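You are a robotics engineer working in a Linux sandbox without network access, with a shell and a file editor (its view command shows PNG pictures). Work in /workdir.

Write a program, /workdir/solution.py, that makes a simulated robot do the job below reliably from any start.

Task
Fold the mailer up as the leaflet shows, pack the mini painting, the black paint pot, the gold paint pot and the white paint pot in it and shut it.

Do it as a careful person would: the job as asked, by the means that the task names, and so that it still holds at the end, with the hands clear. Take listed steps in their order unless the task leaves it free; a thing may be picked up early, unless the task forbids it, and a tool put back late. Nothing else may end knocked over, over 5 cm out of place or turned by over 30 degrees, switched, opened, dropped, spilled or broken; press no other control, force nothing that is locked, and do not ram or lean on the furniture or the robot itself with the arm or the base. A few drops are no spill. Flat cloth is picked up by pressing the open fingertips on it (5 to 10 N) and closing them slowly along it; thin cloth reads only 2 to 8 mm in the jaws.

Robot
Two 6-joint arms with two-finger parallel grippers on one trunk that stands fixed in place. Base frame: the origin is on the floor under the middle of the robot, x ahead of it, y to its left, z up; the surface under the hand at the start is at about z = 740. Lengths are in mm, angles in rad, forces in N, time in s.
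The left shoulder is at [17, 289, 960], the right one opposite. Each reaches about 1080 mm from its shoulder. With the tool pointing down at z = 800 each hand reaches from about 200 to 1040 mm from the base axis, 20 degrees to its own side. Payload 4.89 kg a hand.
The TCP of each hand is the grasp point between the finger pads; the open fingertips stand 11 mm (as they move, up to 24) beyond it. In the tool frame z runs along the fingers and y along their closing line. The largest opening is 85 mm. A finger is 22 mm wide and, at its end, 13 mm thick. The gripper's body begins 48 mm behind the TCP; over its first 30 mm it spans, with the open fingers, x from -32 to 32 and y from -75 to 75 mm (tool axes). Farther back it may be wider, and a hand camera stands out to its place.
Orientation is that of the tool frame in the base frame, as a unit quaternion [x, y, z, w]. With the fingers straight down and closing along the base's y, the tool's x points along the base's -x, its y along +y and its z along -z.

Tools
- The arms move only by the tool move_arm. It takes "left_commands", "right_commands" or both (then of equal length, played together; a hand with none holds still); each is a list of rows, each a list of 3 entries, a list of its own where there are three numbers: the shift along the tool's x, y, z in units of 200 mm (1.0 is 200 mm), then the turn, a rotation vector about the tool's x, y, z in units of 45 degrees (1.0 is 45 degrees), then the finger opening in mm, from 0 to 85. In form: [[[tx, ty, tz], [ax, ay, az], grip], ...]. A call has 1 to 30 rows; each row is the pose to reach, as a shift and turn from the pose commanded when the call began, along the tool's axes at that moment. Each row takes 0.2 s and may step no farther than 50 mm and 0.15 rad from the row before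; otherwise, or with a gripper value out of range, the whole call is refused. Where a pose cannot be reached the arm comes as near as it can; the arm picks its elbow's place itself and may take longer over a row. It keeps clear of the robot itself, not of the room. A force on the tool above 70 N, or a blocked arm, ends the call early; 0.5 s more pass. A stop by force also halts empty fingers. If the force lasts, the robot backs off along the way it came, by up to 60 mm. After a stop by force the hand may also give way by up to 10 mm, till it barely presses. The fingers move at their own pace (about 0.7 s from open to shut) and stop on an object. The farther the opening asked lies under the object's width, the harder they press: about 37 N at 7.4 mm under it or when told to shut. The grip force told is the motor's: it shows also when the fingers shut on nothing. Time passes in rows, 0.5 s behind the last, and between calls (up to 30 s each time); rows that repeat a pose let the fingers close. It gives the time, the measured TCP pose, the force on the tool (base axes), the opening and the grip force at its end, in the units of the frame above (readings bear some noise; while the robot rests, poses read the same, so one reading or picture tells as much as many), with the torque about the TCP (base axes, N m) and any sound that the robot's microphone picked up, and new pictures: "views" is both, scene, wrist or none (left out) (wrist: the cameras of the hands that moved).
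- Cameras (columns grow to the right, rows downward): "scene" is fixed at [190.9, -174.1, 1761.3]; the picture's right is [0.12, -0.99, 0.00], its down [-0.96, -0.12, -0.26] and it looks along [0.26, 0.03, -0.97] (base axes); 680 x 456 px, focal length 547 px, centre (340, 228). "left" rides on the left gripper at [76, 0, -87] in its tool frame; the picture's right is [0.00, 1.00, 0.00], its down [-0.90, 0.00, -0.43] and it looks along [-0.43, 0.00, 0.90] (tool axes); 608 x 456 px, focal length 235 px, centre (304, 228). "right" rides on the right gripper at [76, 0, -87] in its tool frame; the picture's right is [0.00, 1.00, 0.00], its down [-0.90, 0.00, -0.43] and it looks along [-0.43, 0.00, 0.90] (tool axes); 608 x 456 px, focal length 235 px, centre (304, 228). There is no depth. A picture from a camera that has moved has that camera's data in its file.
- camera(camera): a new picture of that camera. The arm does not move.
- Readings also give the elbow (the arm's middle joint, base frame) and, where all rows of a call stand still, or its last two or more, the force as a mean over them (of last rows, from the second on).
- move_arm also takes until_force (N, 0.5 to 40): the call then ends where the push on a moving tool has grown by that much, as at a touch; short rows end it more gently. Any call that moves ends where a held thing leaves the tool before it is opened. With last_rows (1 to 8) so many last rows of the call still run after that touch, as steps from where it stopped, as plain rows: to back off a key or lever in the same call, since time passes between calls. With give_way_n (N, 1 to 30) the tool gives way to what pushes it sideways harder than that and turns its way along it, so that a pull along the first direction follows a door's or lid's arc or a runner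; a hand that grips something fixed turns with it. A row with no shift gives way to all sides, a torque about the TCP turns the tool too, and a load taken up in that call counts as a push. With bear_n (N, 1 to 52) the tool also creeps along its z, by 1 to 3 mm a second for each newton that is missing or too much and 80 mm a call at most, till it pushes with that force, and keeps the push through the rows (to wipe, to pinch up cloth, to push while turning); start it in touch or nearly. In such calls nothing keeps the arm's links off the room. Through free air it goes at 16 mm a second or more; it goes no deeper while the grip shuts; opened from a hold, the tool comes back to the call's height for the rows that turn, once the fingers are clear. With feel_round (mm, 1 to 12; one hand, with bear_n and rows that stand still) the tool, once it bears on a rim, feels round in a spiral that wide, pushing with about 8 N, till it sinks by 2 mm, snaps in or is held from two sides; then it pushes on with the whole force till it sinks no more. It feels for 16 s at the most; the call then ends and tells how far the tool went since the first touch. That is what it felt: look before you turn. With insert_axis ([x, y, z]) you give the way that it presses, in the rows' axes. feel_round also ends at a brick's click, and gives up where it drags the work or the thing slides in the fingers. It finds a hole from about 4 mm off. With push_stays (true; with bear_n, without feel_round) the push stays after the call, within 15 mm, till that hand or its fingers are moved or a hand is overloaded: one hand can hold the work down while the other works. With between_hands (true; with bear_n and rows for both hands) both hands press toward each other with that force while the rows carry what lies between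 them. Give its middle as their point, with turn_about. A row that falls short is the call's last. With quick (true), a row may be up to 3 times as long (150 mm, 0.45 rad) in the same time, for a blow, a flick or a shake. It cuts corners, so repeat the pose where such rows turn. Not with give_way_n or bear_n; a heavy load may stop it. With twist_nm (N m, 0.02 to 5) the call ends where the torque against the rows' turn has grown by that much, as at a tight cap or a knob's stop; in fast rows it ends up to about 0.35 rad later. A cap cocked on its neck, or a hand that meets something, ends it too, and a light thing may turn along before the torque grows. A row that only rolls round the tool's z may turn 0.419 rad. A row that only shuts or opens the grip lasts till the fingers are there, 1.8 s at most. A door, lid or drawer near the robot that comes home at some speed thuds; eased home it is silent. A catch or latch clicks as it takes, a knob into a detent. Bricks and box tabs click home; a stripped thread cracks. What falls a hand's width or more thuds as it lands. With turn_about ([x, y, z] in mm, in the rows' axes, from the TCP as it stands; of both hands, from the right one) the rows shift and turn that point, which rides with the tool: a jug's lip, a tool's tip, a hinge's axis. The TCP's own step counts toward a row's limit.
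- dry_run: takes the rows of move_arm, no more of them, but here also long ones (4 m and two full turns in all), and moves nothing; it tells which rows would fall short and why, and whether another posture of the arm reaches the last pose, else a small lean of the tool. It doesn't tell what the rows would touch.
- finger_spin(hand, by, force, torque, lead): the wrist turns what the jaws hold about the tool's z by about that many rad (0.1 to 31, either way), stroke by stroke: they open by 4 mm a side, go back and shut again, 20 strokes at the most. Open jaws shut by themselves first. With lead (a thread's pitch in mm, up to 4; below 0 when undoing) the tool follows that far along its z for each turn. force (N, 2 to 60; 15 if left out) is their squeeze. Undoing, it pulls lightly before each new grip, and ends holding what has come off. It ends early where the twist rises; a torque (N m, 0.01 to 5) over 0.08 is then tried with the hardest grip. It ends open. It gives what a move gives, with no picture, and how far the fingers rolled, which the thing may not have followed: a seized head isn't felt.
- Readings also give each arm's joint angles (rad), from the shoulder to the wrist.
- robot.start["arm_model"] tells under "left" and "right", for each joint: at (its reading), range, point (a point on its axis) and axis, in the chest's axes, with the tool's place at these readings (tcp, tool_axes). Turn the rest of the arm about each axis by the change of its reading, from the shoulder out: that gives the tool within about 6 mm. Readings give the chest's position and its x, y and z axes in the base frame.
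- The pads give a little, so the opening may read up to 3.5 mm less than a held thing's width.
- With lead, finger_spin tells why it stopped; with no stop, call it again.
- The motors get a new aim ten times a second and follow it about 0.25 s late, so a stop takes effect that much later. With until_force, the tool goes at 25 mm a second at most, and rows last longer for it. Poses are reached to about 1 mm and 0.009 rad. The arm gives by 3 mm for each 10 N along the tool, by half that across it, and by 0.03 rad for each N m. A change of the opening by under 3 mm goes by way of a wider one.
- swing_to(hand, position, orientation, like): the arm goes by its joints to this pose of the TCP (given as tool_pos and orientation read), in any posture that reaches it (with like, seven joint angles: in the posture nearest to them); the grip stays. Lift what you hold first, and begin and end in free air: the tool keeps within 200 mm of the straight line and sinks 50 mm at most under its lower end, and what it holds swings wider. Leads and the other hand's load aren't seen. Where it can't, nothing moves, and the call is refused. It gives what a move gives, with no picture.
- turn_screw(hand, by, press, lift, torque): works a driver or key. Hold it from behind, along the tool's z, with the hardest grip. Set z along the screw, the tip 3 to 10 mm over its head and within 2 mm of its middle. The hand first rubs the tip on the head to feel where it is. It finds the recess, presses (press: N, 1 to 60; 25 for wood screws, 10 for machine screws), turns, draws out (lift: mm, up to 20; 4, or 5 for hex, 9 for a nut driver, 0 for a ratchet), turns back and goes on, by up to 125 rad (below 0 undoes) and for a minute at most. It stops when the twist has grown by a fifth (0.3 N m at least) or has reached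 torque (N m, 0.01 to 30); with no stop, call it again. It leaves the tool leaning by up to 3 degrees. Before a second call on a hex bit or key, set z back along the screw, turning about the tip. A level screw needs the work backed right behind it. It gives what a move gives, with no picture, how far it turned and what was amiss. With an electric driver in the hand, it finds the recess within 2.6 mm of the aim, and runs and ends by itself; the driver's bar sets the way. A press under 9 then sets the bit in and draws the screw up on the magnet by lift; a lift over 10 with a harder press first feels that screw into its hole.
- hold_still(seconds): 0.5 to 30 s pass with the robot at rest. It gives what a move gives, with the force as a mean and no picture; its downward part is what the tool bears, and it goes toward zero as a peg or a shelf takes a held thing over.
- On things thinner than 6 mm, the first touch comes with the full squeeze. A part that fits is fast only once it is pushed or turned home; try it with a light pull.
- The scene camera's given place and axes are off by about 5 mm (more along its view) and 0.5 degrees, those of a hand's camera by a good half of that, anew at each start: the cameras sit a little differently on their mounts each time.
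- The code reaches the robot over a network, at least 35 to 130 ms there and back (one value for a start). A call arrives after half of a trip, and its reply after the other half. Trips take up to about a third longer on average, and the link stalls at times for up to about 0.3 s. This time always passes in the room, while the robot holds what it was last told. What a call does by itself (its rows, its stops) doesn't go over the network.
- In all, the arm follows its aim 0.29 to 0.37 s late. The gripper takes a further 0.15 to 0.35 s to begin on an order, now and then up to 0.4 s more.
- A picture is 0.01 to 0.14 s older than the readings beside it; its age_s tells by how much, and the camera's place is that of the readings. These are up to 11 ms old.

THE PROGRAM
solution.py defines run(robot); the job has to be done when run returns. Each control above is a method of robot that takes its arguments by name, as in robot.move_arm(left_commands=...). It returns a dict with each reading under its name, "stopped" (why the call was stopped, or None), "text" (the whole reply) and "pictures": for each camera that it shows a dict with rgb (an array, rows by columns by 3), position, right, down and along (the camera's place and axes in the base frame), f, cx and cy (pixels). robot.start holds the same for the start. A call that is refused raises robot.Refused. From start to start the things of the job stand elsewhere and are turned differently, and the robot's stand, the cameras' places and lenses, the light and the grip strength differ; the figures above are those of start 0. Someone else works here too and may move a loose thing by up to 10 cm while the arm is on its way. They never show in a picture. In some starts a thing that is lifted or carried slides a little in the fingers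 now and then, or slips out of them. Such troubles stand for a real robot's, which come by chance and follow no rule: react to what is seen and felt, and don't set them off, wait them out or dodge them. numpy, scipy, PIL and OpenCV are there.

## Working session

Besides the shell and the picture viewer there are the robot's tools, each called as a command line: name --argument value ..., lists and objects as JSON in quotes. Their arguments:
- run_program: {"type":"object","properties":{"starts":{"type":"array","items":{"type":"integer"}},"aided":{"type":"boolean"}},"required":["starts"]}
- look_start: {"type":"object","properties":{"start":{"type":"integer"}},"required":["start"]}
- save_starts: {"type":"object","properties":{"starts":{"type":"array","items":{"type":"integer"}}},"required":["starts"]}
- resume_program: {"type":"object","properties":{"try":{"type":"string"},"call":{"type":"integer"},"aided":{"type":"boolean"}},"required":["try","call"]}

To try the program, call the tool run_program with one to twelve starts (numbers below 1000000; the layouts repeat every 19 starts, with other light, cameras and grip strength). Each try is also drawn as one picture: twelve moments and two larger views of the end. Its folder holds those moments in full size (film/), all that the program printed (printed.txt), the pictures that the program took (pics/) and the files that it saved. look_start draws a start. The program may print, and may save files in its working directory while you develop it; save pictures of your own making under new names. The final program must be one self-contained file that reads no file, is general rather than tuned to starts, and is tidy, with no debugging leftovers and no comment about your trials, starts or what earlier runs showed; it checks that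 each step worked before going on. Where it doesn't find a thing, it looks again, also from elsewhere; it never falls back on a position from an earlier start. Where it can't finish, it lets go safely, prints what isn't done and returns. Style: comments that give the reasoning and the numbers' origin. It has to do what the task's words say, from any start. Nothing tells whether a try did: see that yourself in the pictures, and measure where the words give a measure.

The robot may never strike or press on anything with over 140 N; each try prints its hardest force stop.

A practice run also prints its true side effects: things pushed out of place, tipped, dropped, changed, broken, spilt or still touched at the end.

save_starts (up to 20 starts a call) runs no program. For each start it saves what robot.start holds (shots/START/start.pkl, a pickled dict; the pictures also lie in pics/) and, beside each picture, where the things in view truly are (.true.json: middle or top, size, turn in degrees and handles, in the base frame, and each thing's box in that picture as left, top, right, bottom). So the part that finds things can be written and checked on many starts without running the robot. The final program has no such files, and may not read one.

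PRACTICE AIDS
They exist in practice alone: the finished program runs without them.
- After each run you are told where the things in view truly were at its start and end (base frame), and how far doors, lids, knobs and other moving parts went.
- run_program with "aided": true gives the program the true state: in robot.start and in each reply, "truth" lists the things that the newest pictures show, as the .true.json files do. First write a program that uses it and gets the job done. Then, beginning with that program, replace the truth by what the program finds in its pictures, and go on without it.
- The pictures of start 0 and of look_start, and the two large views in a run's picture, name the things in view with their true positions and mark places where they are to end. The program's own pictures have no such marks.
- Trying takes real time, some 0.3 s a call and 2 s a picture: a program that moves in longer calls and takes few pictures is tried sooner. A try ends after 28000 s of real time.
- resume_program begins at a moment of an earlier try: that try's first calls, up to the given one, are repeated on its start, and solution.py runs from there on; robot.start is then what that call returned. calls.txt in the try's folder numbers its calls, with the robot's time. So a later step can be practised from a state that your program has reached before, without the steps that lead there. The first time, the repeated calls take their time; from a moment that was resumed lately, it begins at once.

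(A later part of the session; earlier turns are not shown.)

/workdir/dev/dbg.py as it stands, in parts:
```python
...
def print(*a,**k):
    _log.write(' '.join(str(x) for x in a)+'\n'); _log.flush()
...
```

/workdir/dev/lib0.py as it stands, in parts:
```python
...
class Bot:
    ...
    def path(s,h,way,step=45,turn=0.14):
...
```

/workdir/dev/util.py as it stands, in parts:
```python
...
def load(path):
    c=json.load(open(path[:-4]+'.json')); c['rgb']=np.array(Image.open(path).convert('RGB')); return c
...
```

```bash
cd /workdir; ls; cat mk.sh last.sh; cat src/a_motion.py
```

```text
__pycache__
dev
last.sh
mk.sh
pics
runs
shots
solution.py
src
start0
tmp
#!/bin/bash
cd /workdir; cat src/*.py dev/dbg.py dev/$1.py > solution.py; python3 -m py_compile solution.py; date +%T
#!/bin/bash
d=$(ls -d /workdir/runs/* | tail -1); echo $d $(date +%T); cut -c1-220 $d/log.txt | tail -${1:-60}
import re

import cv2
import numpy as np
from scipy.spatial.transform import Rotation

HANDS = ("left", "right")
UP = np.array([0.0, 0.0, 1.0])
# Fingers straight down, camera on the +x side.
UPRIGHT = np.diag([1.0, -1.0, -1.0])
PAD_HALF_WIDTH = 11.0
PAD_THICKNESS = 8.0


class Trouble(Exception):
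    """A step did not work and cannot be mended."""


def cos(deg):
    return np.cos(np.radians(deg))


def sin(deg):
    return np.sin(np.radians(deg))


def heading(deg):
    return np.array([cos(deg), sin(deg), 0.0])


def turn(axis, deg):
    return Rotation.from_rotvec(np.radians(deg) * np.asarray(axis, float)).as_matrix()


def wrap(deg, period=360.0):
    return (deg + period / 2) % period - period / 2


def aim(camera, lean=0.0, toward=None):
    """Tool axes: camera on the side `camera` (a heading), the hand leaning by `lean` to `toward`."""
    toward = camera if toward is None else toward
    return turn(heading(toward + 90), lean) @ turn(UP, camera) @ UPRIGHT


def tip_reach(gap):
    """How far the fingertips stand beyond the TCP: they ride on 57.5 mm links, 11 mm open to 24 shut."""
    return np.sqrt(57.5 ** 2 - (gap / 2 - 5.7) ** 2) - 33.0


def split(axes):
    """A hand's axes as its lean (a level rotation vector) and its spin from the rest pose (degrees)."""
    body = -axes[:, 2]
    hinge = np.cross(UP, body)
    size = np.linalg.norm(hinge)
    lean = hinge / size * np.arctan2(size, body[2]) if size > 1e-9 else np.zeros(3)
    side = Rotation.from_rotvec(-lean).apply(axes[:, 0])
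    return lean, wrap(np.degrees(np.arctan2(side[1], side[0])) - 180)


def blend(first, second, share):
    """Axes between two others. The spin never crosses 180 degrees, where the wrist's range ends."""
    (lean0, spin0), (lean1, spin1) = split(first), split(second)
    lean = Rotation.from_rotvec(lean0 + share * (lean1 - lean0)).as_matrix()
    return lean @ turn(UP, 180 + spin0 + share * (spin1 - spin0)) @ UPRIGHT


class Pose:
    """A hand's TCP, tool axes and finger opening in the base frame."""

    def __init__(self, at, axes, grip):
        self.at, self.axes, self.grip = np.asarray(at, float), axes, float(grip)

    def shifted(self, by):
        return Pose(self.at + by, self.axes, self.grip)

    def raised(self, by):
        return self.shifted(by * UP)

    def swung(self, pivot, axis, deg):
        return Pose(pivot + turn(axis, deg) @ (self.at - pivot), turn(axis, deg) @ self.axes, self.grip)

    def gripping(self, grip):
        return Pose(self.at, self.axes, grip)

    @property
    def tip(self):
        return self.at + self.axes[:, 2] * tip_reach(self.grip)


class Frame:
    """A level frame on the table: origin and yaw (degrees) in the base frame."""

    def __init__(self, origin, yaw):
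        self.origin, self.yaw = np.asarray(origin, float), float(yaw)
        self.axes = turn(UP, yaw)

    def world(self, point):
        return self.origin + np.asarray(point, float) @ self.axes.T

    def local(self, point):
        return (np.asarray(point, float) - self.origin) @ self.axes

    def pose(self, point, axes, grip=0.0, gap=None, spot=(0.0, 0.0)):
        """The pose that puts the fingertips' middle (or `spot`, tool x and y from it) at `point`."""
        offset = np.array([spot[0], spot[1], tip_reach(grip if gap is None else gap)])
        return Pose(self.world(np.asarray(point, float) - axes @ offset), self.axes @ axes, grip)


class Arms:
    """Turns lists of poses into move_arm rows and keeps track of the commanded poses."""

    def __init__(self, robot):
        self.robot = robot
        self.reply = robot.start
        self.sent = {hand: self.measured(hand) for hand in HANDS}
        self.heard = ""

    def gap(self, hand):
        return self.reply[hand + "_finger_gap"]

    def measured(self, hand):
        axes = Rotation.from_quat(self.reply[hand + "_orientation"]).as_matrix()
        return Pose(self.reply[hand + "_tool_pos"], axes, np.clip(self.gap(hand), 0, 85))

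    def force(self, hand):
        return np.array(self.reply.get(hand + "_mean force", self.reply[hand + "_wrist_force"]))

    @staticmethod
    def _steps(start, poses, step):
        """Rows of at most `step` mm and 0.14 rad (the limit is 0.15)."""
        rows = []
        for goal in poses:
            (lean0, spin0), (lean1, spin1) = split(start.axes), split(goal.axes)
            angle = np.hypot(np.linalg.norm(lean1 - lean0), np.radians(spin1 - spin0))
            count = max(1, int(np.ceil(max(np.linalg.norm(goal.at - start.at) / step, angle / 0.13) - 1e-6)))
            for k in range(1, count + 1):
                share = k / count
                rows.append(Pose(start.at + share * (goal.at - start.at),
                                 blend(start.axes, goal.axes, share), goal.grip))
            start = goal
        return rows

    def _commands(self, hand, rows):
        base = self.sent[hand]
        return [[(base.axes.T @ (row.at - base.at) / 200).tolist(),
                 (Rotation.from_matrix(base.axes.T @ row.axes).as_rotvec() / (np.pi / 4)).tolist(),
                 float(np.clip(row.grip, 0, 85))] for row in rows]

    @staticmethod
    def _row(why, count):
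        """The number of the row in which a call stopped."""
        found = re.search(r"row (\d+)", why)
        return min(int(found.group(1)), count) if found else count

    def _after_stop(self, hand, rows, why):
        """The commanded pose that the robot keeps after a call that ended early."""
        now, index = self.measured(hand), self._row(why, len(rows))
        if "row's line" not in why:
            return now.gripping(rows[index - 1].grip)
        first, second = ([self.sent[hand]] + rows)[index - 1:index + 1]
        way = second.at - first.at
        share = (now.at - first.at) @ way / (way @ way) if way @ way > 1e-9 else 0.0
        return Pose(first.at + share * way, blend(first.axes, second.axes, np.clip(share, 0, 1)), second.grip)

    def _plan(self, ways, step, rest):
        plans = {hand: self._steps(self.sent[hand], poses, step) for hand, poses in ways.items()}
        count = max(len(rows) for rows in plans.values()) + rest
        return {hand: rows + rows[-1:] * (count - len(rows)) for hand, rows in plans.items()}

    def move(self, ways, step=45.0, rest=0, carrying=False, **options):
        """Plays {hand: poses} together, then `rest` still rows. Returns why it stopped early, or None."""
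        plans = self._plan(ways, step, rest)
        while all(plans.values()):
            parts = {hand: rows[:30] for hand, rows in plans.items()}
            commands = {hand + "_commands": self._commands(hand, rows) for hand, rows in parts.items()}
            self.reply = self.robot.move_arm(views="none", **commands, **options)
            self.heard += " ".join(line for line in self.reply["text"].splitlines() if "sound" in line)
            why = self.reply["stopped"]
            short = [key for key in self.reply if "out of reach" in key]
            for hand, rows in parts.items():
                if any(key.startswith(hand) for key in short):
                    self.sent[hand] = self.measured(hand).gripping(rows[-1].grip)
                else:
                    self.sent[hand] = self._after_stop(hand, rows, why) if why else rows[-1]
            if short:
                raise Trouble(f"{short[0]}: {self.reply[short[0]]}")
            if not why:
                plans = {hand: rows[30:] for hand, rows in plans.items()}
            elif "passed its limit" in why:
                raise Trouble(why)
            elif "left the tool" in why and not carrying:
                # Open fingers that were pressed on the card read like a grip, so lifting them reads like a loss.
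                done = self._row(why, len(next(iter(parts.values())))) - 1
                plans = self._plan({hand: rows[done:] for hand, rows in plans.items()}, 49.0, 0)
            else:
                return why
        return None

    def go(self, hand, *poses, **options):
        return self.move({hand: poses}, **options)

    def wait(self, seconds):
        self.reply = self.robot.hold_still(seconds=seconds)

    def grip(self, hand, grip):
        return self.go(hand, self.sent[hand].gripping(grip))

    def over(self, hand, goal, height):
        """Poses that take a hand up to where its tips are at `height`, across, and down to `goal`."""
        start = self.sent[hand]
        return [start.raised(max(0.0, height - start.tip[2])), goal.raised(max(0.0, height - goal.tip[2])), goal]
```

```bash
cd /workdir; cat src/d_fold.py; cat src/e_pack.py; cat dev/dbg.py dev/m1.py dev/m4.py dev/util.py
```

```text
CARD = 2.8
MID = CARD / 2
WALL_Y, WALL_H = 51.4, 55.5
LID_Y, FLAP_Y, FLAP_LEN = 106.5, 206.0, 48.0
SIDE_X, EAR_X, WING_X = 90.6, 87.2, 79.5
SIDE_LEN = 114.6
HAND_OF = {1: "right", -1: "left"}


def mirror(side, deg):
    """A heading meant for the mailer's right side (side 1), as it is on the given side."""
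    return deg if side > 0 else 180 - deg


class Job:
    def __init__(self, robot):
        self.arms = Arms(robot)
        self.table = 740.0
        self.box = None

    def locate(self):
        self.arms.robot.camera(camera="scene")
        self.box = true_frame(self.arms.robot)

    def bring(self, height, **goals):
        """Takes hands to their goals by way of the given height above the table."""
        self.arms.move({hand: self.arms.over(hand, goal, self.table + height) for hand, goal in goals.items()}, rest=1)

    def holder(self, x, y, toward, lean, grip=0.0):
        """The pose, leaning over its camera, whose fingertips' lowest edge just touches the card at x, y."""
        return self.box.pose([x, y, CARD], aim(toward, lean), grip, spot=(PAD_HALF_WIDTH, 0.0))

    def press(self, hand, touch, newtons, brace=(0.0, 0.0)):
        """Presses on the card and leans `brace` (N, the mailer's axes) against the other hand's push to come."""
        arms, wanted = self.arms, newtons * UP - self.box.axes @ [*brace, 0.0]
        arms.go(hand, touch.raised(-newtons / 3.4), step=8, rest=2)
        for _ in range(4):
            note(self, "press", hand)
            force = arms.force(hand)
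            if np.abs(force - wanted).max() < 3.5:
                return
            sunk = max(1.0, arms.measured(hand).at[2] - arms.sent[hand].at[2])
            stiffness = np.array([3.0, 3.0, np.clip(force[2] / sunk, 2.0, 3.5)])
            arms.go(hand, arms.sent[hand].shifted(np.clip((force - wanted) / stiffness, -9, 9)), step=8, rest=2)
        if arms.force(hand)[2] < 0.7 * newtons:
            raise Trouble("the mailer is not under the holding hand")

    def crease(self, hinge, out):
        """Poses of the shut fingers outside a crease: their inner tip edge u from it and z above the table."""
        def at(u, z, lean=0.0):
            return self.box.pose(np.array([*hinge, z]) + u * heading(out), aim(out, lean), spot=(-PAD_HALF_WIDTH, 0.0))
        return at

    def lift_edge(self, hand, at, out, length, push):
        arms, outward = self.arms, self.box.axes @ heading(out)
        arms.go(hand, at(length + 8, -1.4), step=8, rest=1)
        note(self, "down", hand)
        r = u = length - push / 2.0
        for _ in range(5):
            arms.go(hand, at(u, -1.4), step=5, rest=2)
            force = arms.force(hand) @ outward
            note(self, "edge %.1f" % (u - r), hand)
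            if abs(force - push) < push / 5:
                break
            u -= np.clip((push - force) / 2.2, -4, 4)
        shift = u - r
        arms.go(hand, *[at(shift + r * cos(a), (r + 2) * sin(a)) for a in (3, 6, 10, 14, 19, 24, 30, 36, 43)], step=length / 7)
        note(self, "lifted", hand)
        arms.go(hand, at(shift + length * 0.98, length * 0.35), at(shift + length + 3, max(3.0, length * 0.25 - 11)), step=15)
        note(self, "let go", hand)
        return [at((length - 4) * cos(a) + MID * sin(a), max(3.0, length * sin(a) - 11)) for a in range(14, 87, 6)]

    @staticmethod
    def on_face(at, angle, r, lean=0.0):
        return at(r * cos(angle) + MID * sin(angle), MID + r * sin(angle) - MID * cos(angle), lean)

    def raise_front(self):
        arms = self.arms
        touch = self.holder(-30, 26, np.clip(90 - self.box.yaw, 90, 180), 33)
        at = self.crease((28, -WALL_Y), -90)
        self.bring(100, left=touch.raised(15), right=at(WALL_H + 8, 15))
        self.press("left", touch, 40, (0, -7))
        rise = self.lift_edge("right", at, -90, WALL_H, 17)
        arms.go("right", *rise, *[self.on_face(at, a, 42) for a in np.linspace(90, 151, 8)], step=9, rest=3)
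        note(self, "over", "right")
        arms.wait(8)
        note(self, "held", "right")
        arms.go("right", *[self.on_face(at, a, 42) for a in (135, 118, 100)], at(22, 45), at(25, 90), step=20)
        note(self, "released", "right")
        arms.go("left", touch.raised(80))

    def shift_box(self, *stations, lean=0.0):
        """Carries the mailer by its front wall; the left hand keeps its hold."""
        self.take_front(-1, lean)
        way = []
        for start, end in zip((self.box,) + stations, stations):
            for share in np.linspace(0, 1, 2 + int(abs(end.yaw - start.yaw) / 15))[1:]:
                self.box = Frame(start.origin + share * (end.origin - start.origin),
                                 start.yaw + share * (end.yaw - start.yaw))
                way.append(self.on_front(-1, 83, lean=lean))
        self.arms.go("left", *way, step=30, rest=2, carrying=True)
        note(self, "shifted", "left")

    def raise_back(self):
        arms = self.arms
        touch = self.holder(0, 135, -90, 33, 85)
        at = self.crease((0, FLAP_Y), 90)
        self.bring(100, right=touch.raised(15), left=at(FLAP_LEN + 8, 15))
        self.press("right", touch, 38, (0, 7))
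        rise = self.lift_edge("left", at, 90, FLAP_LEN, 17)
        arms.go("left", *rise, self.on_face(at, 90, 35), self.on_face(at, 100, 35), step=9, rest=2)
        note(self, "flap up", "left")

        at, reach = self.crease((-55, WALL_Y), 90), FLAP_Y - WALL_Y
        arms.go("left", at(reach + 45, 35), at(reach + 45, 18, 15), step=25)
        note(self, "flap free", "left")
        touch = self.holder(-143, -15, 180, 21)
        arms.go("right", *arms.over("right", touch.raised(15), self.table + 100), rest=1)
        self.press("right", touch, 30)
        on_flap = lambda a: at((reach + 2) * cos(a) - 17 * sin(a), MID + (reach + 2) * sin(a) + 17 * cos(a), 15)
        arms.go("left", on_flap(0), step=10, rest=2)
        note(self, "on flap", "left")
        arms.go("left", *[on_flap(a) for a in range(5, 31, 5)], step=15, rest=2)
        note(self, "lid 30", "left")
        arms.go("left", *[on_flap(a) for a in range(35, 61, 5)], step=15, rest=2)
        note(self, "lid 60", "left")
        arms.go("left", *[on_flap(a) for a in (50, 40, 30)], at(reach + 15, 85, 25), at(reach + 10, 25, 33), step=30)
        note(self, "lid let go", "left")
        under = [at(reach * cos(a) - 10, MID + reach * sin(a) - 17, 33) for a in range(15, 61, 9)]
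        behind = lambda a: self.on_face(at, a, np.interp(a, [75, 115], [135, 44]), np.interp(a, [100, 140], [33, 10]))
        arms.go("left", *under, *[behind(a) for a in (67, 75)], step=25, rest=2)
        note(self, "under", "left")
        arms.go("left", *[behind(a) for a in np.linspace(81, 155, 11)], step=18, rest=3)
        note(self, "over", "left")
        arms.wait(8)
        note(self, "held", "left")
        arms.go("left", *[self.on_face(at, a, 44, lean) for a, lean in ((135, 15), (120, 22), (105, 28))], at(25, 45, 33), at(100, 80, 20), step=25)
        note(self, "released", "left")
        arms.go("right", touch.shifted(self.box.axes @ [-10, 0, 30]), touch.shifted(self.box.axes @ [-20, -100, 100]))

    def on_front(self, side, angle, grip=0.0, lean=15.0):
        """The pose that grips the front wall toward one end, with the wall at `angle`."""
        axes = turn([1, 0, 0], 90 - angle) @ aim(mirror(side, 0), lean)
        return self.box.pose([side * 55, -WALL_Y - 22 * cos(angle), MID + 22 * sin(angle)], axes, grip, gap=CARD)

    def take_front(self, side, lean=15.0):
        arms, hand, grasp = self.arms, HAND_OF[side], self.on_front(side, 83, 36, lean)
        self.bring(100, **{hand: grasp.shifted(-50 * grasp.axes[:, 2])})
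        arms.go(hand, grasp, step=20, rest=1)
        arms.grip(hand, 0)
        note(self, "front held", hand)

    def let_go(self, hand, grip=30):
        self.arms.grip(hand, grip)
        pose = self.arms.sent[hand]
        self.arms.go(hand, pose.shifted(-60 * pose.axes[:, 2]), step=25)

    def tuck_ear(self, side, end):
        arms, hand = self.arms, HAND_OF[side]

        def at(angle, off=0.0):
            along, out = heading(mirror(side, -end * angle)), heading(mirror(side, end * (90 - angle)))
            if end > 0:
                axes = aim(mirror(side, -np.clip(angle, 0, 90)), np.interp(angle, [40, 120], [35, 22]))
            else:
                axes = turn([0, side, 0], np.interp(angle, [95, 155], [29, 5])) @ aim(-90, np.interp(angle, [95, 155], [3, 9]))
            half = PAD_HALF_WIDTH * abs(axes[:, 0] @ out) + PAD_THICKNESS * abs(axes[:, 1] @ out)
            radius = np.interp(angle, [40, 80], [41, 35]) if end > 0 else 35
            return self.box.pose([side * EAR_X, end * WALL_Y, 13 if end > 0 else 25] + radius * along + (MID + half + off) * out, axes)
        self.bring(90, **{hand: at(-25, 8).shifted(self.box.axes @ [side * 40, 0, 0])})
        arms.go(hand, at(-25, 8), *[at(a) for a in range(-20, 31, 10)], step=15)
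        note(self, "ear 30", hand)
        arms.go(hand, *[at(a) for a in range(40, 171, 10)], step=15, rest=3)
        arms.wait(5)
        note(self, "ear held", hand)
        arms.go(hand, *[at(a) for a in (150, 135, 120, 105, 90)], at(85, 12), step=20)
        note(self, "ear free", hand)

    def square_back(self, side):
        arms, hand = self.arms, HAND_OF[side]
        at = lambda x, y: self.box.pose([side * x, y, 110], aim(mirror(side, 0), 8))
        arms.go(hand, arms.sent[hand].raised(50), at(190, 0), at(190, 110), at(108, 110))
        arms.go(hand, at(108, WALL_Y + PAD_THICKNESS - 2), step=12, rest=2)
        note(self, "squared", hand)
        arms.go(hand, at(108, 85), at(190, 85))

    def roll_side(self, side, pivot):
        arms, hand, holder, out = self.arms, HAND_OF[side], HAND_OF[-side], mirror(side, 0)
        at, held = self.crease((side * SIDE_X, -20), out), arms.sent[holder]
        tilt = np.degrees(np.arcsin(38 / (pivot + SIDE_X + SIDE_LEN)))
        self.bring(90, **{hand: at(SIDE_LEN + 15, 15, 33)})
        arms.go(holder, held.swung(self.box.world([-side * pivot, 0, 0]), self.box.axes @ [0, -side, 0], tilt), step=8, rest=1)
        note(self, "tilted", holder)
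        arms.go(hand, at(SIDE_LEN - 14, 15, 33), step=15, rest=1)
        under = [at(SIDE_LEN * cos(a) - 10, MID + SIDE_LEN * sin(a) - 17, 33) for a in range(19, 61, 7)]
        arms.move({holder: [held], hand: under[:1]}, step=6)
        note(self, "lowered", holder)
        arms.go(hand, *under[1:], self.on_face(at, 66, 100, 33), self.on_face(at, 78, 100, 22), self.on_face(at, 90, 100, 10), step=15, rest=3)
        note(self, "side up", hand)
        arms.go(hand, self.on_face(at, 70, 100, 20), at(SIDE_LEN, 85, 20))

        def pusher(x, z, y=-14.0, gap=43.0):
            """The pose with the inner finger's back at x and its tip at z."""
            return self.box.pose([side * x, y, z], aim(-90, 12), gap, spot=(0, side * (PAD_THICKNESS + gap / 2)))
        def see(tag):
            refresh(self); note(self, tag, hand)
        if pivot > 100:
            arms.go(holder, self.on_front(-side, 89))
        arms.go(hand, pusher(SIDE_X + SIDE_LEN + 5, 50))
        arms.go(hand, *[pusher(SIDE_X + SIDE_LEN * cos(a) + MID, SIDE_LEN * sin(a) - 14) for a in range(34, 91, 8)], step=18)
        arms.go(hand, *[pusher(EAR_X + 44 * cos(a) + 3 * sin(a), 57 + 44 * sin(a) - 2 * cos(a)) for a in range(100, 181, 10)], step=12)
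        arms.go(hand, pusher(43, 38, -8), pusher(43, 19, -3), step=8, rest=1)
        see("pushed down")
        arms.heard = ""
        for gap, z in ((32, 16), (21, 16), (14, 14), (9, 12)):
            arms.go(hand, pusher(SIDE_X + MID + 1 - gap - PAD_THICKNESS, z, -3, gap), rest=1)
            note(self, "pinch %d" % gap, hand)
        arms.go(hand, self.box.pose([side * EAR_X, -3, 12], aim(-90, 12), 0, gap=9), rest=2)
        see("pinched")
TOP = 58.0
BOARD = 6.0


class Packing(Job):
    def seat_tabs(self):
        arms = self.arms
        on = {HAND_OF[side]: self.box.pose([side * 86, -5, TOP], aim(-90, 8), spot=(PAD_HALF_WIDTH, 0.0)) for side in (1, -1)}
        self.bring(90, **{hand: pose.raised(12) for hand, pose in on.items()})
        arms.move({hand: [pose.raised(-5)] for hand, pose in on.items()}, step=6, rest=5)
        refresh(self)
        for hand in on:
            note(self, "seated", hand)
        arms.move({hand: [pose.raised(30)] for hand, pose in on.items()})

    def nudge(self, start, end, y):
        arms = self.arms
        at = lambda x, z: self.box.pose([x, y, z], aim(-90, 20))
        arms.go("right", at(start, 42), rest=2)
        arms.go("right", at(start, 12), at(end, 12), step=10, rest=1)
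        note(self, "nudged", "right")
        arms.go("right", at(end - 5 * np.sign(end - start), 14), at(end - 5 * np.sign(end - start), 45))

    def pack(self, name, width, height, depth, lean, x, y, drop=0.5):
        arms = self.arms
        refresh(self)
        thing = arms.robot.T[name]
        camera = 180 + wrap(thing["yaw"] + 90, 180) if width > 45 else 180
        spot = Frame([*thing["centre"][:2], self.table + BOARD], 0)
        grasp = spot.pose([0, 0, height - depth], aim(camera, lean), width + 24, gap=width)
        self.bring(100, right=grasp.raised(35))
        arms.go("right", grasp, step=15, rest=1)
        arms.grip("right", 0)
        note(self, "picked", "right")
        down = self.box.pose([x, y, CARD + drop + height - depth], aim(-90, lean), 0, gap=width)
        above = down.shifted(self.box.axes @ [0, min(0, -y), 72])
        arms.go("right", arms.sent["right"].raised(70), above, carrying=True)
        note(self, "above", "right")
        arms.go("right", down.raised(30), down, step=12, rest=1, carrying=True)
        note(self, "down", "right")
        arms.grip("right", width + 5)
        arms.go("right", down.raised(30).gripping(width + 5), step=15)
        return above.gripping(width + 5)

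    def pack_all(self):
        arms = self.arms
        def tell():
            refresh(self); T = arms.robot.T; X = true_frame(arms.robot) if "mailer" in T else self.box
            print("   box", X.origin, X.yaw, [(n[:4], X.local(T[n]["centre"]), T[n]["tilt"]) for n in T if "paint" in n])
        above = self.pack("mini painting", 50, 17, 10, 15, -22, 5)
        self.nudge(22, -49 + 25 + 11, 5)
        arms.go("right", above); tell()
        above = self.pack("black paint pot", 40, 24, 13, 22, 28, 26)
        self.nudge(-11, 55 - 20 - 14, 26)
        arms.go("right", above); tell()
        arms.go("right", self.pack("gold paint pot", 40, 24, 11, 22, 1, 26, 8)); tell()
        arms.go("right", self.pack("white paint pot", 40, 24, 13, 10, 28, -14)); tell()
# ---- development helpers
import os, json, time
np.set_printoptions(precision=1, suppress=True, linewidth=200)
_log=open('log.txt','w')
def print(*a,**k):
    _log.write(' '.join(str(x) for x in a)+'\n'); _log.flush()
SHORT={'front wall':'F','back wall':'B','lid':'Lid','tuck flap':'T','left front ear':'lfe','right front ear':'rfe','left back ear':'lbe','right back ear':'rbe','left outer wall':'lo','left wall top':'lt','left inner wall':'li','right outer wall':'ro','right wall top':'rt','right inner wall':'ri','left lid wing':'lw','right lid wing':'rw'}
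START=int(os.getcwd().split('start')[-1]) if 'start' in os.getcwd() else -1
class Spy:
    def __init__(s,r):
        s.r=r; s.start=r.start; s.Refused=r.Refused; s.n=0; s.T={t['name']:t for t in r.start.get('truth',[])}; s.clock=r.start['clock']
    def __getattr__(s,k):
        f=getattr(s.r,k)
        def g(*a,**kw):
            rep=f(*a,**kw); s.n+=1; s.clock=rep.get('clock',s.clock)
            if 'truth' in rep: s.T={t['name']:t for t in rep['truth']}
            if rep.get('stopped') and 'as was asked' not in rep['stopped']: print('   STOP',s.n,rep['stopped'][:120])
            for l in rep.get('text','').splitlines():
                if 'sound' in l or 'heard' in l or 'click' in l: print('   SOUND',s.n,l)
            return rep
        return g
def true_frame(spy):
    T=spy.T; m=T['mailer']; yaws=[m['yaw']]
    for k,d in (('front wall',180),('back wall',0),('left outer wall',90),('right outer wall',-90),('lid',0),('tuck flap',0)):
        if 'mailer '+k in T:
            a=T['mailer '+k]['axis']; yaws.append(m['yaw']+wrap(np.degrees(np.arctan2(a[1],a[0]))-d-m['yaw'])); break
    return Frame([m['centre'][0],m['centre'][1],740.],np.mean(yaws))
def ang(spy,keys=None):
    T=spy.T; m=T.get('mailer',{})
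    return ' '.join(f"{v}={T['mailer '+k]['now']:.0f}" for k,v in SHORT.items() if 'mailer '+k in T and (v in keys.split() if keys else abs(T['mailer '+k]['now'])>2))+f" @{np.array(m.get('centre',[0])).astype(int)}{m.get('yaw')} t{m.get('tilt')}"
KEYS=[None]
def note(job,tag,hand=None,keys=None):
    keys=keys or KEYS[0]
    spy=job.arms.robot; s=f"{spy.clock:.0f}s #{spy.n} {tag}: {ang(spy,keys)}"
    if hand:
        p=job.arms.measured(hand); X=job.box
        s+=f" | {hand[0]} tip{X.local(p.tip)} err{X.axes.T@(p.at-job.arms.sent[hand].at)} F{X.axes.T@job.arms.force(hand)} g{job.arms.gap(hand)}"
    print(s)
def snap(job,name,cam):
    p=job.arms.robot.camera(camera=cam)['pictures'][cam]; cv2.imwrite(name+'.png',p['rgb'][...,::-1])

def refresh(job):
    """all cameras, so that the truth lists as many parts as can be seen"""
    spy=job.arms.robot; T={}
    for c in ('left','right','scene'):
        spy.camera(camera=c); T.update(spy.T)
    spy.T=T
def run(robot):
    spy=Spy(robot); job=Job(spy); arms=job.arms
    job.locate()
    try:
        KEYS[0]='F lfe rfe'
        job.raise_front(); job.locate(); note(job,'front')
        arms.go('right',Pose([450,-150,920],aim(-90),0))
        job.shift_box(Frame([500,320,740],job.box.yaw),Frame([500,320,740],0),Frame([550,280,740],0)); job.let_go('left')
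        arms.go('left',job.box.pose([0,280,120],aim(90)))
        job.locate(); note(job,'A')
        KEYS[0]='F B Lid T lbe rbe'
        job.raise_back(); job.locate(); note(job,'back')
        arms.go('right',Pose([450,-100,920],aim(-90),0))
        arms.go('left',job.box.pose([-200,120,150],aim(150)),job.box.pose([-200,-60,150],aim(180)))
        job.shift_box(Frame([500,320,740],0),Frame([500,310,740],-90),lean=15)
        job.locate(); note(job,'B')
        KEYS[0]='F B rfe rbe rw'
        job.tuck_ear(1,1); job.tuck_ear(1,-1); refresh(job); note(job,'ears')
        job.take_front(1); job.let_go('left')
        KEYS[0]='F B lfe lbe lw'
        job.tuck_ear(-1,1); job.tuck_ear(-1,-1); job.square_back(-1); refresh(job); note(job,'ears',keys='F B lfe lbe rfe rbe lw rw')
        KEYS[0]='F B lfe lbe lo lt li'
        job.roll_side(-1,205)
        job.let_go('right')
        KEYS[0]='F B rfe rbe ro rt ri'
        job.roll_side(1,92)
        job.let_go('right'); job.let_go('left')
        arms.move({'left':[job.box.pose([-220,-40,150],aim(-90,0),70)],'right':[job.box.pose([220,-40,150],aim(-90,0),70)]},rest=2); refresh(job)
        note(job,'end',keys=' '.join(SHORT.values()))
    except Trouble as e: print('TROUBLE',e)
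def run(robot):
    spy=Spy(robot); job=Packing(spy); arms=job.arms
    job.locate()
    try:
        KEYS[0]='F B Lid T lo lt li ro rt ri'
        job.seat_tabs()
        arms.move({'left':[job.box.pose([-250,-40,150],aim(180,0),85)],'right':[job.box.pose([220,-40,150],aim(-90,0),0)]},rest=2); refresh(job); note(job,'after')
        arms.move({'right':[Pose([480,60,830],aim(180),0)],'left':[Pose([480,330,1000],aim(90,50),85)]},rest=3)
        snap(job,'hand','left'); print(arms.measured('right').at)
        arms.go('left',job.box.pose([-250,-40,150],aim(180,0),85))
        KEYS[0]='B Lid T'
        job.pack_all()
    except Trouble as e: print('TROUBLE',e)
    except robot.Refused as e: print('REFUSED',e)
import numpy as np, cv2, json
from PIL import Image
def load(path):
    c=json.load(open(path[:-4]+'.json')); c['rgb']=np.array(Image.open(path).convert('RGB')); return c
def proj(c,P):
    d=np.asarray(P,float)-c['position']; z=d@c['along']
    return np.stack([c['cx']+c['f']*(d@c['right'])/z, c['cy']+c['f']*(d@c['down'])/z],-1)
def rect(c,cen,yaw,box,z,s):
    xs=np.arange(box[0],box[1],1/s); ys=np.arange(box[3],box[2],-1/s)
    X,Y=np.meshgrid(xs,ys); a=np.radians(yaw)
    P=np.stack([cen[0]+X*np.cos(a)-Y*np.sin(a),cen[1]+X*np.sin(a)+Y*np.cos(a),0*X+z],-1)
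    uv=proj(c,P).astype(np.float32)-0.5
    return cv2.remap(c['rgb'],uv[...,0],uv[...,1],cv2.INTER_CUBIC)
def grid(im,box,s,d=20):
    im=im.copy()
    for x in range(int(np.ceil(box[0]/d))*d,box[1],d):
        u=int((x-box[0])*s); cv2.line(im,(u,0),(u,6),(255,0,0),1); cv2.putText(im,str(x),(u-10,18),0,0.35,(255,0,0),1)
        for y in range(int(np.ceil(box[2]/d))*d,box[3],d): cv2.circle(im,(u,int((box[3]-y)*s)),1,(255,0,0),-1)
    for y in range(int(np.ceil(box[2]/d))*d,box[3],d):
        v=int((box[3]-y)*s); cv2.putText(im,str(y),(2,v+4),0,0.35,(255,0,0),1)
    return im
```

View /workdir/runs/033_start32/hand.png

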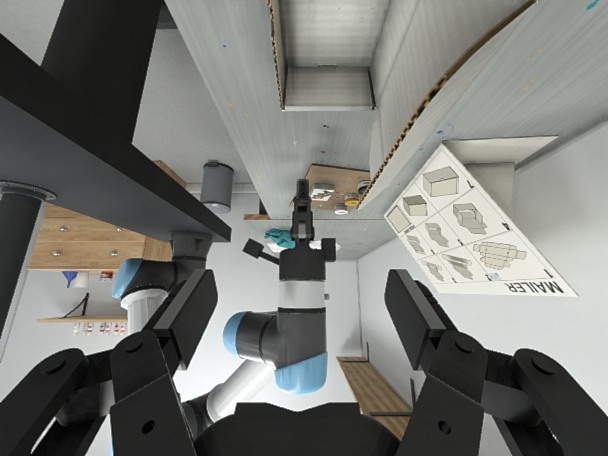

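```bash
cd /workdir; ./last.sh 80; ls runs/033_start32 runs/033_start32/pics | head -60; cat shots/13/pics/000_scene.true.json | head -c 5000
```

```text
/workdir/runs/033_start32 12:08:17
304s #6 seated: lo=90 lt=82 li=97 ro=90 rt=81 ri=98 @[509 306 741]-90.0 t0 | r tip[87.3  5.7 59.5] err[ 1.4 -0.2  5. ] F[ 0.5 -0.7  5.5] g0.2
304s #6 seated: lo=90 lt=82 li=97 ro=90 rt=81 ri=98 @[509 306 741]-90.0 t0 | l tip[-86.6   5.1  58.8] err[-0.6 -0.7  4.3] F[ 0.4 -3.  13.4] g0.0
309s #11 after: lo=90 lt=83 li=97 ro=90 rt=81 ri=98 @[509 307 741]-90.0 t0
[478.9  58.6 831.7]
322s #20 picked: B=86 Lid=4 T=49 @[509 307 741]-90.0 t0 | r tip[427.6  23.   14.8] err[ 1.7 -1.   1.8] F[-0.  -0.2  0.2] g50.1
326s #21 above: B=86 Lid=4 T=49 @[509 307 741]-90.0 t0 | r tip[-21.4  -1.2  85. ] err[ 0.6 -1.2  2.7] F[ 0.4 -0.4 -0.5] g50.1
328s #22 down: B=86 Lid=4 @[510 310 741]-90.0 t0 | r tip[-20.6   4.9  12.9] err[ 1.4 -0.1  2.6] F[ 0.9 -0.2  0.3] g50.1
334s #26 nudged: B=86 Lid=4 @[509 315 741]-90.0 t0 | r tip[-11.7   5.2  14.7] err[1.3 0.2 2.7] F[0.  0.9 0.5] g0.1
   box [509. 315. 740.] -90.0 [('mini', array([-43.,  -2.,  11.]), 0), ('blac', array([397., 122.,  18.]), 0), ('gold', array([473., 103.,  18.]), 0), ('whit', array([548.,  84.,  18.]), 0)]
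345s #37 picked: B=86 Lid=4 T=49 @[510 313 741]-89.0 t0 | r tip[392.6 129.7  19.1] err[ 1.6 -1.4  2.2] F[-0.1 -0.   0.1] g39.5
   STOP 38 stopped in row 11 (right hand): the held thing left the tool; the commanded pose is now the measured one
347s #38 above: B=86 Lid=4 T=49 @[510 313 741]-89.0 t0 | r tip[135.1  39.3  86.3] err[0. 0. 0.] F[ 1.4  0.4 -1. ] g0.1
   STOP 39 stopped in row 14 (right hand): the force on the tool passed its limit at 85 N (the readings are from after the stop); t
TROUBLE stopped in row 14 (right hand): the force on the tool passed its limit at 85 N (the readings are from after the stop); the commanded pose is now the measured one
runs/033_start32:
calls.txt
film
film.png
hand.png
log.txt
pics
printed.txt
solution.py

runs/033_start32/pics:
177_scene.json
177_scene.png
178_scene.json
178_scene.png
181_left.json
181_left.png
182_right.json
182_right.png
183_scene.json
183_scene.png
186_left.json
186_left.png
187_right.json
187_right.png
188_scene.json
188_scene.png
190_left.json
190_left.png
192_left.json
192_left.png
193_right.json
193_right.png
194_scene.json
194_scene.png
207_left.json
207_left.png
208_right.json
208_right.png
209_scene.json
209_scene.png
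210_left.json
210_left.png
211_right.json
211_right.png
212_scene.json
212_scene.png
{"time_s": 0.0, "things": [{"name": "mailer", "centre": [538.0, 237.0, 741.0], "size": [181.0, 103.0, 3.0], "yaw": -95.0, "tilt": 0, "foot_top_z": [740.0, 743.0], "box": [158, 225, 269, 286]}, {"name": "mini painting", "centre": [524.0, -117.0, 754.0], "size": [50.0, 70.0, 17.0], "yaw": 170.0, "tilt": 0, "foot_top_z": [746.0, 763.0], "box": [403, 225, 447, 259]}, {"name": "mailer inside", "top": [542.0, 237.0, 743.0], "size": [137.0, 76.0], "yaw": -95.0}, {"name": "black paint pot", "centre": [631.0, -82.0, 758.0], "size": [40.0, 40.0, 24.0], "yaw": 158.0, "tilt": 0, "foot_top_z": [746.0, 769.0], "box": [385, 170, 409, 196]}, {"name": "gold paint pot", "centre": [612.0, -157.0, 758.0], "size": [40.0, 40.0, 24.0], "yaw": 167.0, "tilt": 0, "foot_top_z": [746.0, 769.0], "box": [430, 177, 455, 202]}, {"name": "white paint pot", "centre": [593.0, -233.0, 758.0], "size": [40.0, 40.0, 24.0], "yaw": 176.0, "tilt": 0, "foot_top_z": [746.0, 769.0], "box": [475, 183, 501, 209]}, {"name": "mailer left back ear", "centre": [625.0, 340.0, 741.0], "handles": [[622.0, 357.0, 741.0]], "moves": "turns", "axis": [1.0, -0.09, 0.0], "pivot": [625.0, 317.0, 741.0], "now": 0.0, "shut_open": [90.0, 0.0], "box": [137, 196, 166, 224]}, {"name": "mailer left outer wall", "centre": [548.0, 355.0, 741.0], "moves": "turns", "axis": [1.0, -0.09, 0.0], "pivot": [546.0, 327.0, 741.0], "now": -0.0, "shut_open": [90.0, 0.0], "box": [124, 225, 162, 287]}, {"name": "mailer left wall top", "centre": [551.0, 386.0, 741.0], "moves": "turns", "axis": [1.0, -0.09, 0.0], "pivot": [551.0, 382.0, 741.0], "now": -0.0, "shut_open": [90.0, 0.0], "box": [121, 227, 130, 284]}, {"name": "mailer left inner wall", "centre": [553.0, 416.0,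 741.0], "handles": [[555.0, 435.0, 741.0]], "moves": "turns", "axis": [1.0, -0.09, 0.0], "pivot": [551.0, 389.0, 741.0], "now": -0.0, "shut_open": [90.0, 0.0], "box": [89, 227, 126, 284]}, {"name": "mailer left lid wing", "centre": [703.0, 322.0, 741.0], "handles": [[715.0, 340.0, 741.0]], "moves": "turns", "axis": [1.0, -0.09, 0.0], "pivot": [699.0, 303.0, 741.0], "now": 0.0, "shut_open": [90.0, 0.0], "box": [147, 145, 174, 194]}, {"name": "mailer back wall", "centre": [617.0, 230.0, 741.0], "moves": "turns", "axis": [-0.09, -1.0, 0.0], "pivot": [589.0, 233.0, 741.0], "now": -0.0, "shut_open": [90.0, 0.0], "box": [164, 194, 269, 226]}, {"name": "mailer left front ear", "centre": [470.0, 353.0, 741.0], "handles": [[475.0, 370.0, 741.0]], "moves": "turns", "axis": [1.0, -0.09, 0.0], "pivot": [466.0, 331.0, 741.0], "now": -0.0, "shut_open": [90.0, 0.0], "box": [129, 287, 160, 317]}, {"name": "mailer lid", "centre": [694.0, 223.0, 741.0], "moves": "turns", "axis": [-0.09, -1.0, 0.0], "pivot": [644.0, 228.0, 741.0], "now": -0.0, "shut_open": [90.0, 0.0], "box": [171, 141, 266, 195]}, {"name": "mailer front wall", "centre": [460.0, 244.0, 741.0], "moves": "turns", "axis": [0.09, 1.0, 0.0], "pivot": [487.0, 241.0, 741.0], "now": 0.0, "shut_open": [90.0, 0.0], "box": [157, 285, 266, 319]}, {"name": "mailer tuck flap", "centre": [767.0, 217.0, 741.0], "handles": [[783.0, 216.0, 741.0]], "moves": "turns", "axis": [-0.09, -1.0, 0.0], "pivot": [743.0, 219.0, 741.0], "now": -0.0, "shut_open": [90.0, 0.0], "box": [178, 116, 263, 142]}]}
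```

View /workdir/start0/pics/000_scene.png

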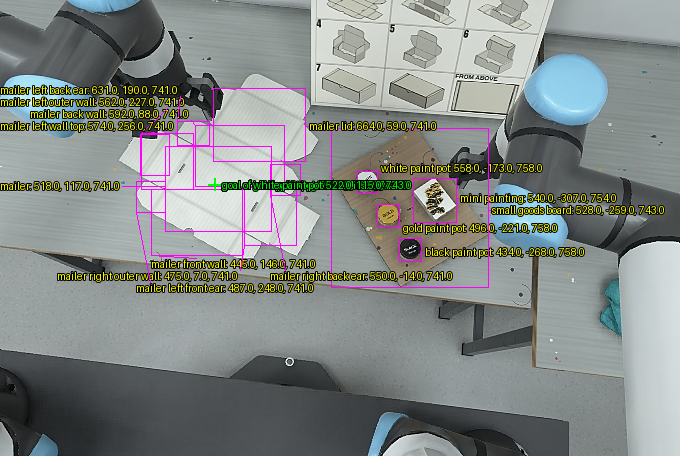

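```bash
cd /workdir; cat > /tmp/a.py <<'E'
import sys; sys.path.insert(0,'dev')
from util import *
c=load('runs/033_start32/pics/190_left.png')
for k in ('position','right','down','along'): c[k]=np.array(c[k])
def hit(u,v,y=58.6):
    d=c['along']+(u-c['cx'])/c['f']*c['right']+(v-c['cy'])/c['f']*c['down']
    t=(y-c['position'][1])/d[1]; return c['position']+t*d-np.array([478.9,58.6,831.7])
for p in [(322,238),(336,238),(336,261),(322,261),(303,179),(243,252),(250,238),(262,246),(255,259),(280,250),(325,250),(280,305),(325,305),(222,335),(303,393)]: print(p,hit(*p).round(),hit(*p,y=58.6+25).round())
im=cv2.resize(c['rgb'][160:400,200:380],None,fx=4,fy=4,interpolation=cv2.INTER_CUBIC); Image.fromarray(im).save('tmp/a.png')
E
python3 /tmp/a.py
```

```text
(322, 238) [32.  0. 82.] [30. 25. 88.]
(336, 238) [55.  0. 82.] [52. 25. 88.]
(336, 261) [ 54.   0. 121.] [ 50.  25. 124.]
(322, 261) [ 31.   0. 121.] [ 29.  25. 124.]
(303, 179) [ -0.   0. -27.] [ -0.  25. -14.]
(243, 252) [-100.    0.  106.] [-93.  25. 110.]
(250, 238) [-90.   0.  82.] [-84.  25.  87.]
(262, 246) [-69.   0.  96.] [-64.  25. 100.]
(255, 259) [-79.   0. 117.] [-74.  25. 120.]
(280, 250) [-39.   0. 102.] [-36.  25. 107.]
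(325, 250) [ 36.   0. 103.] [ 34.  25. 107.]
(280, 305) [-37.   0. 189.] [-34.  25. 188.]
(325, 305) [ 34.   0. 190.] [ 32.  25. 188.]
(222, 335) [-124.    0.  233.] [-116.   25.  228.]
(303, 393) [ -1.   0. 310.] [ -0.  25. 301.]
```

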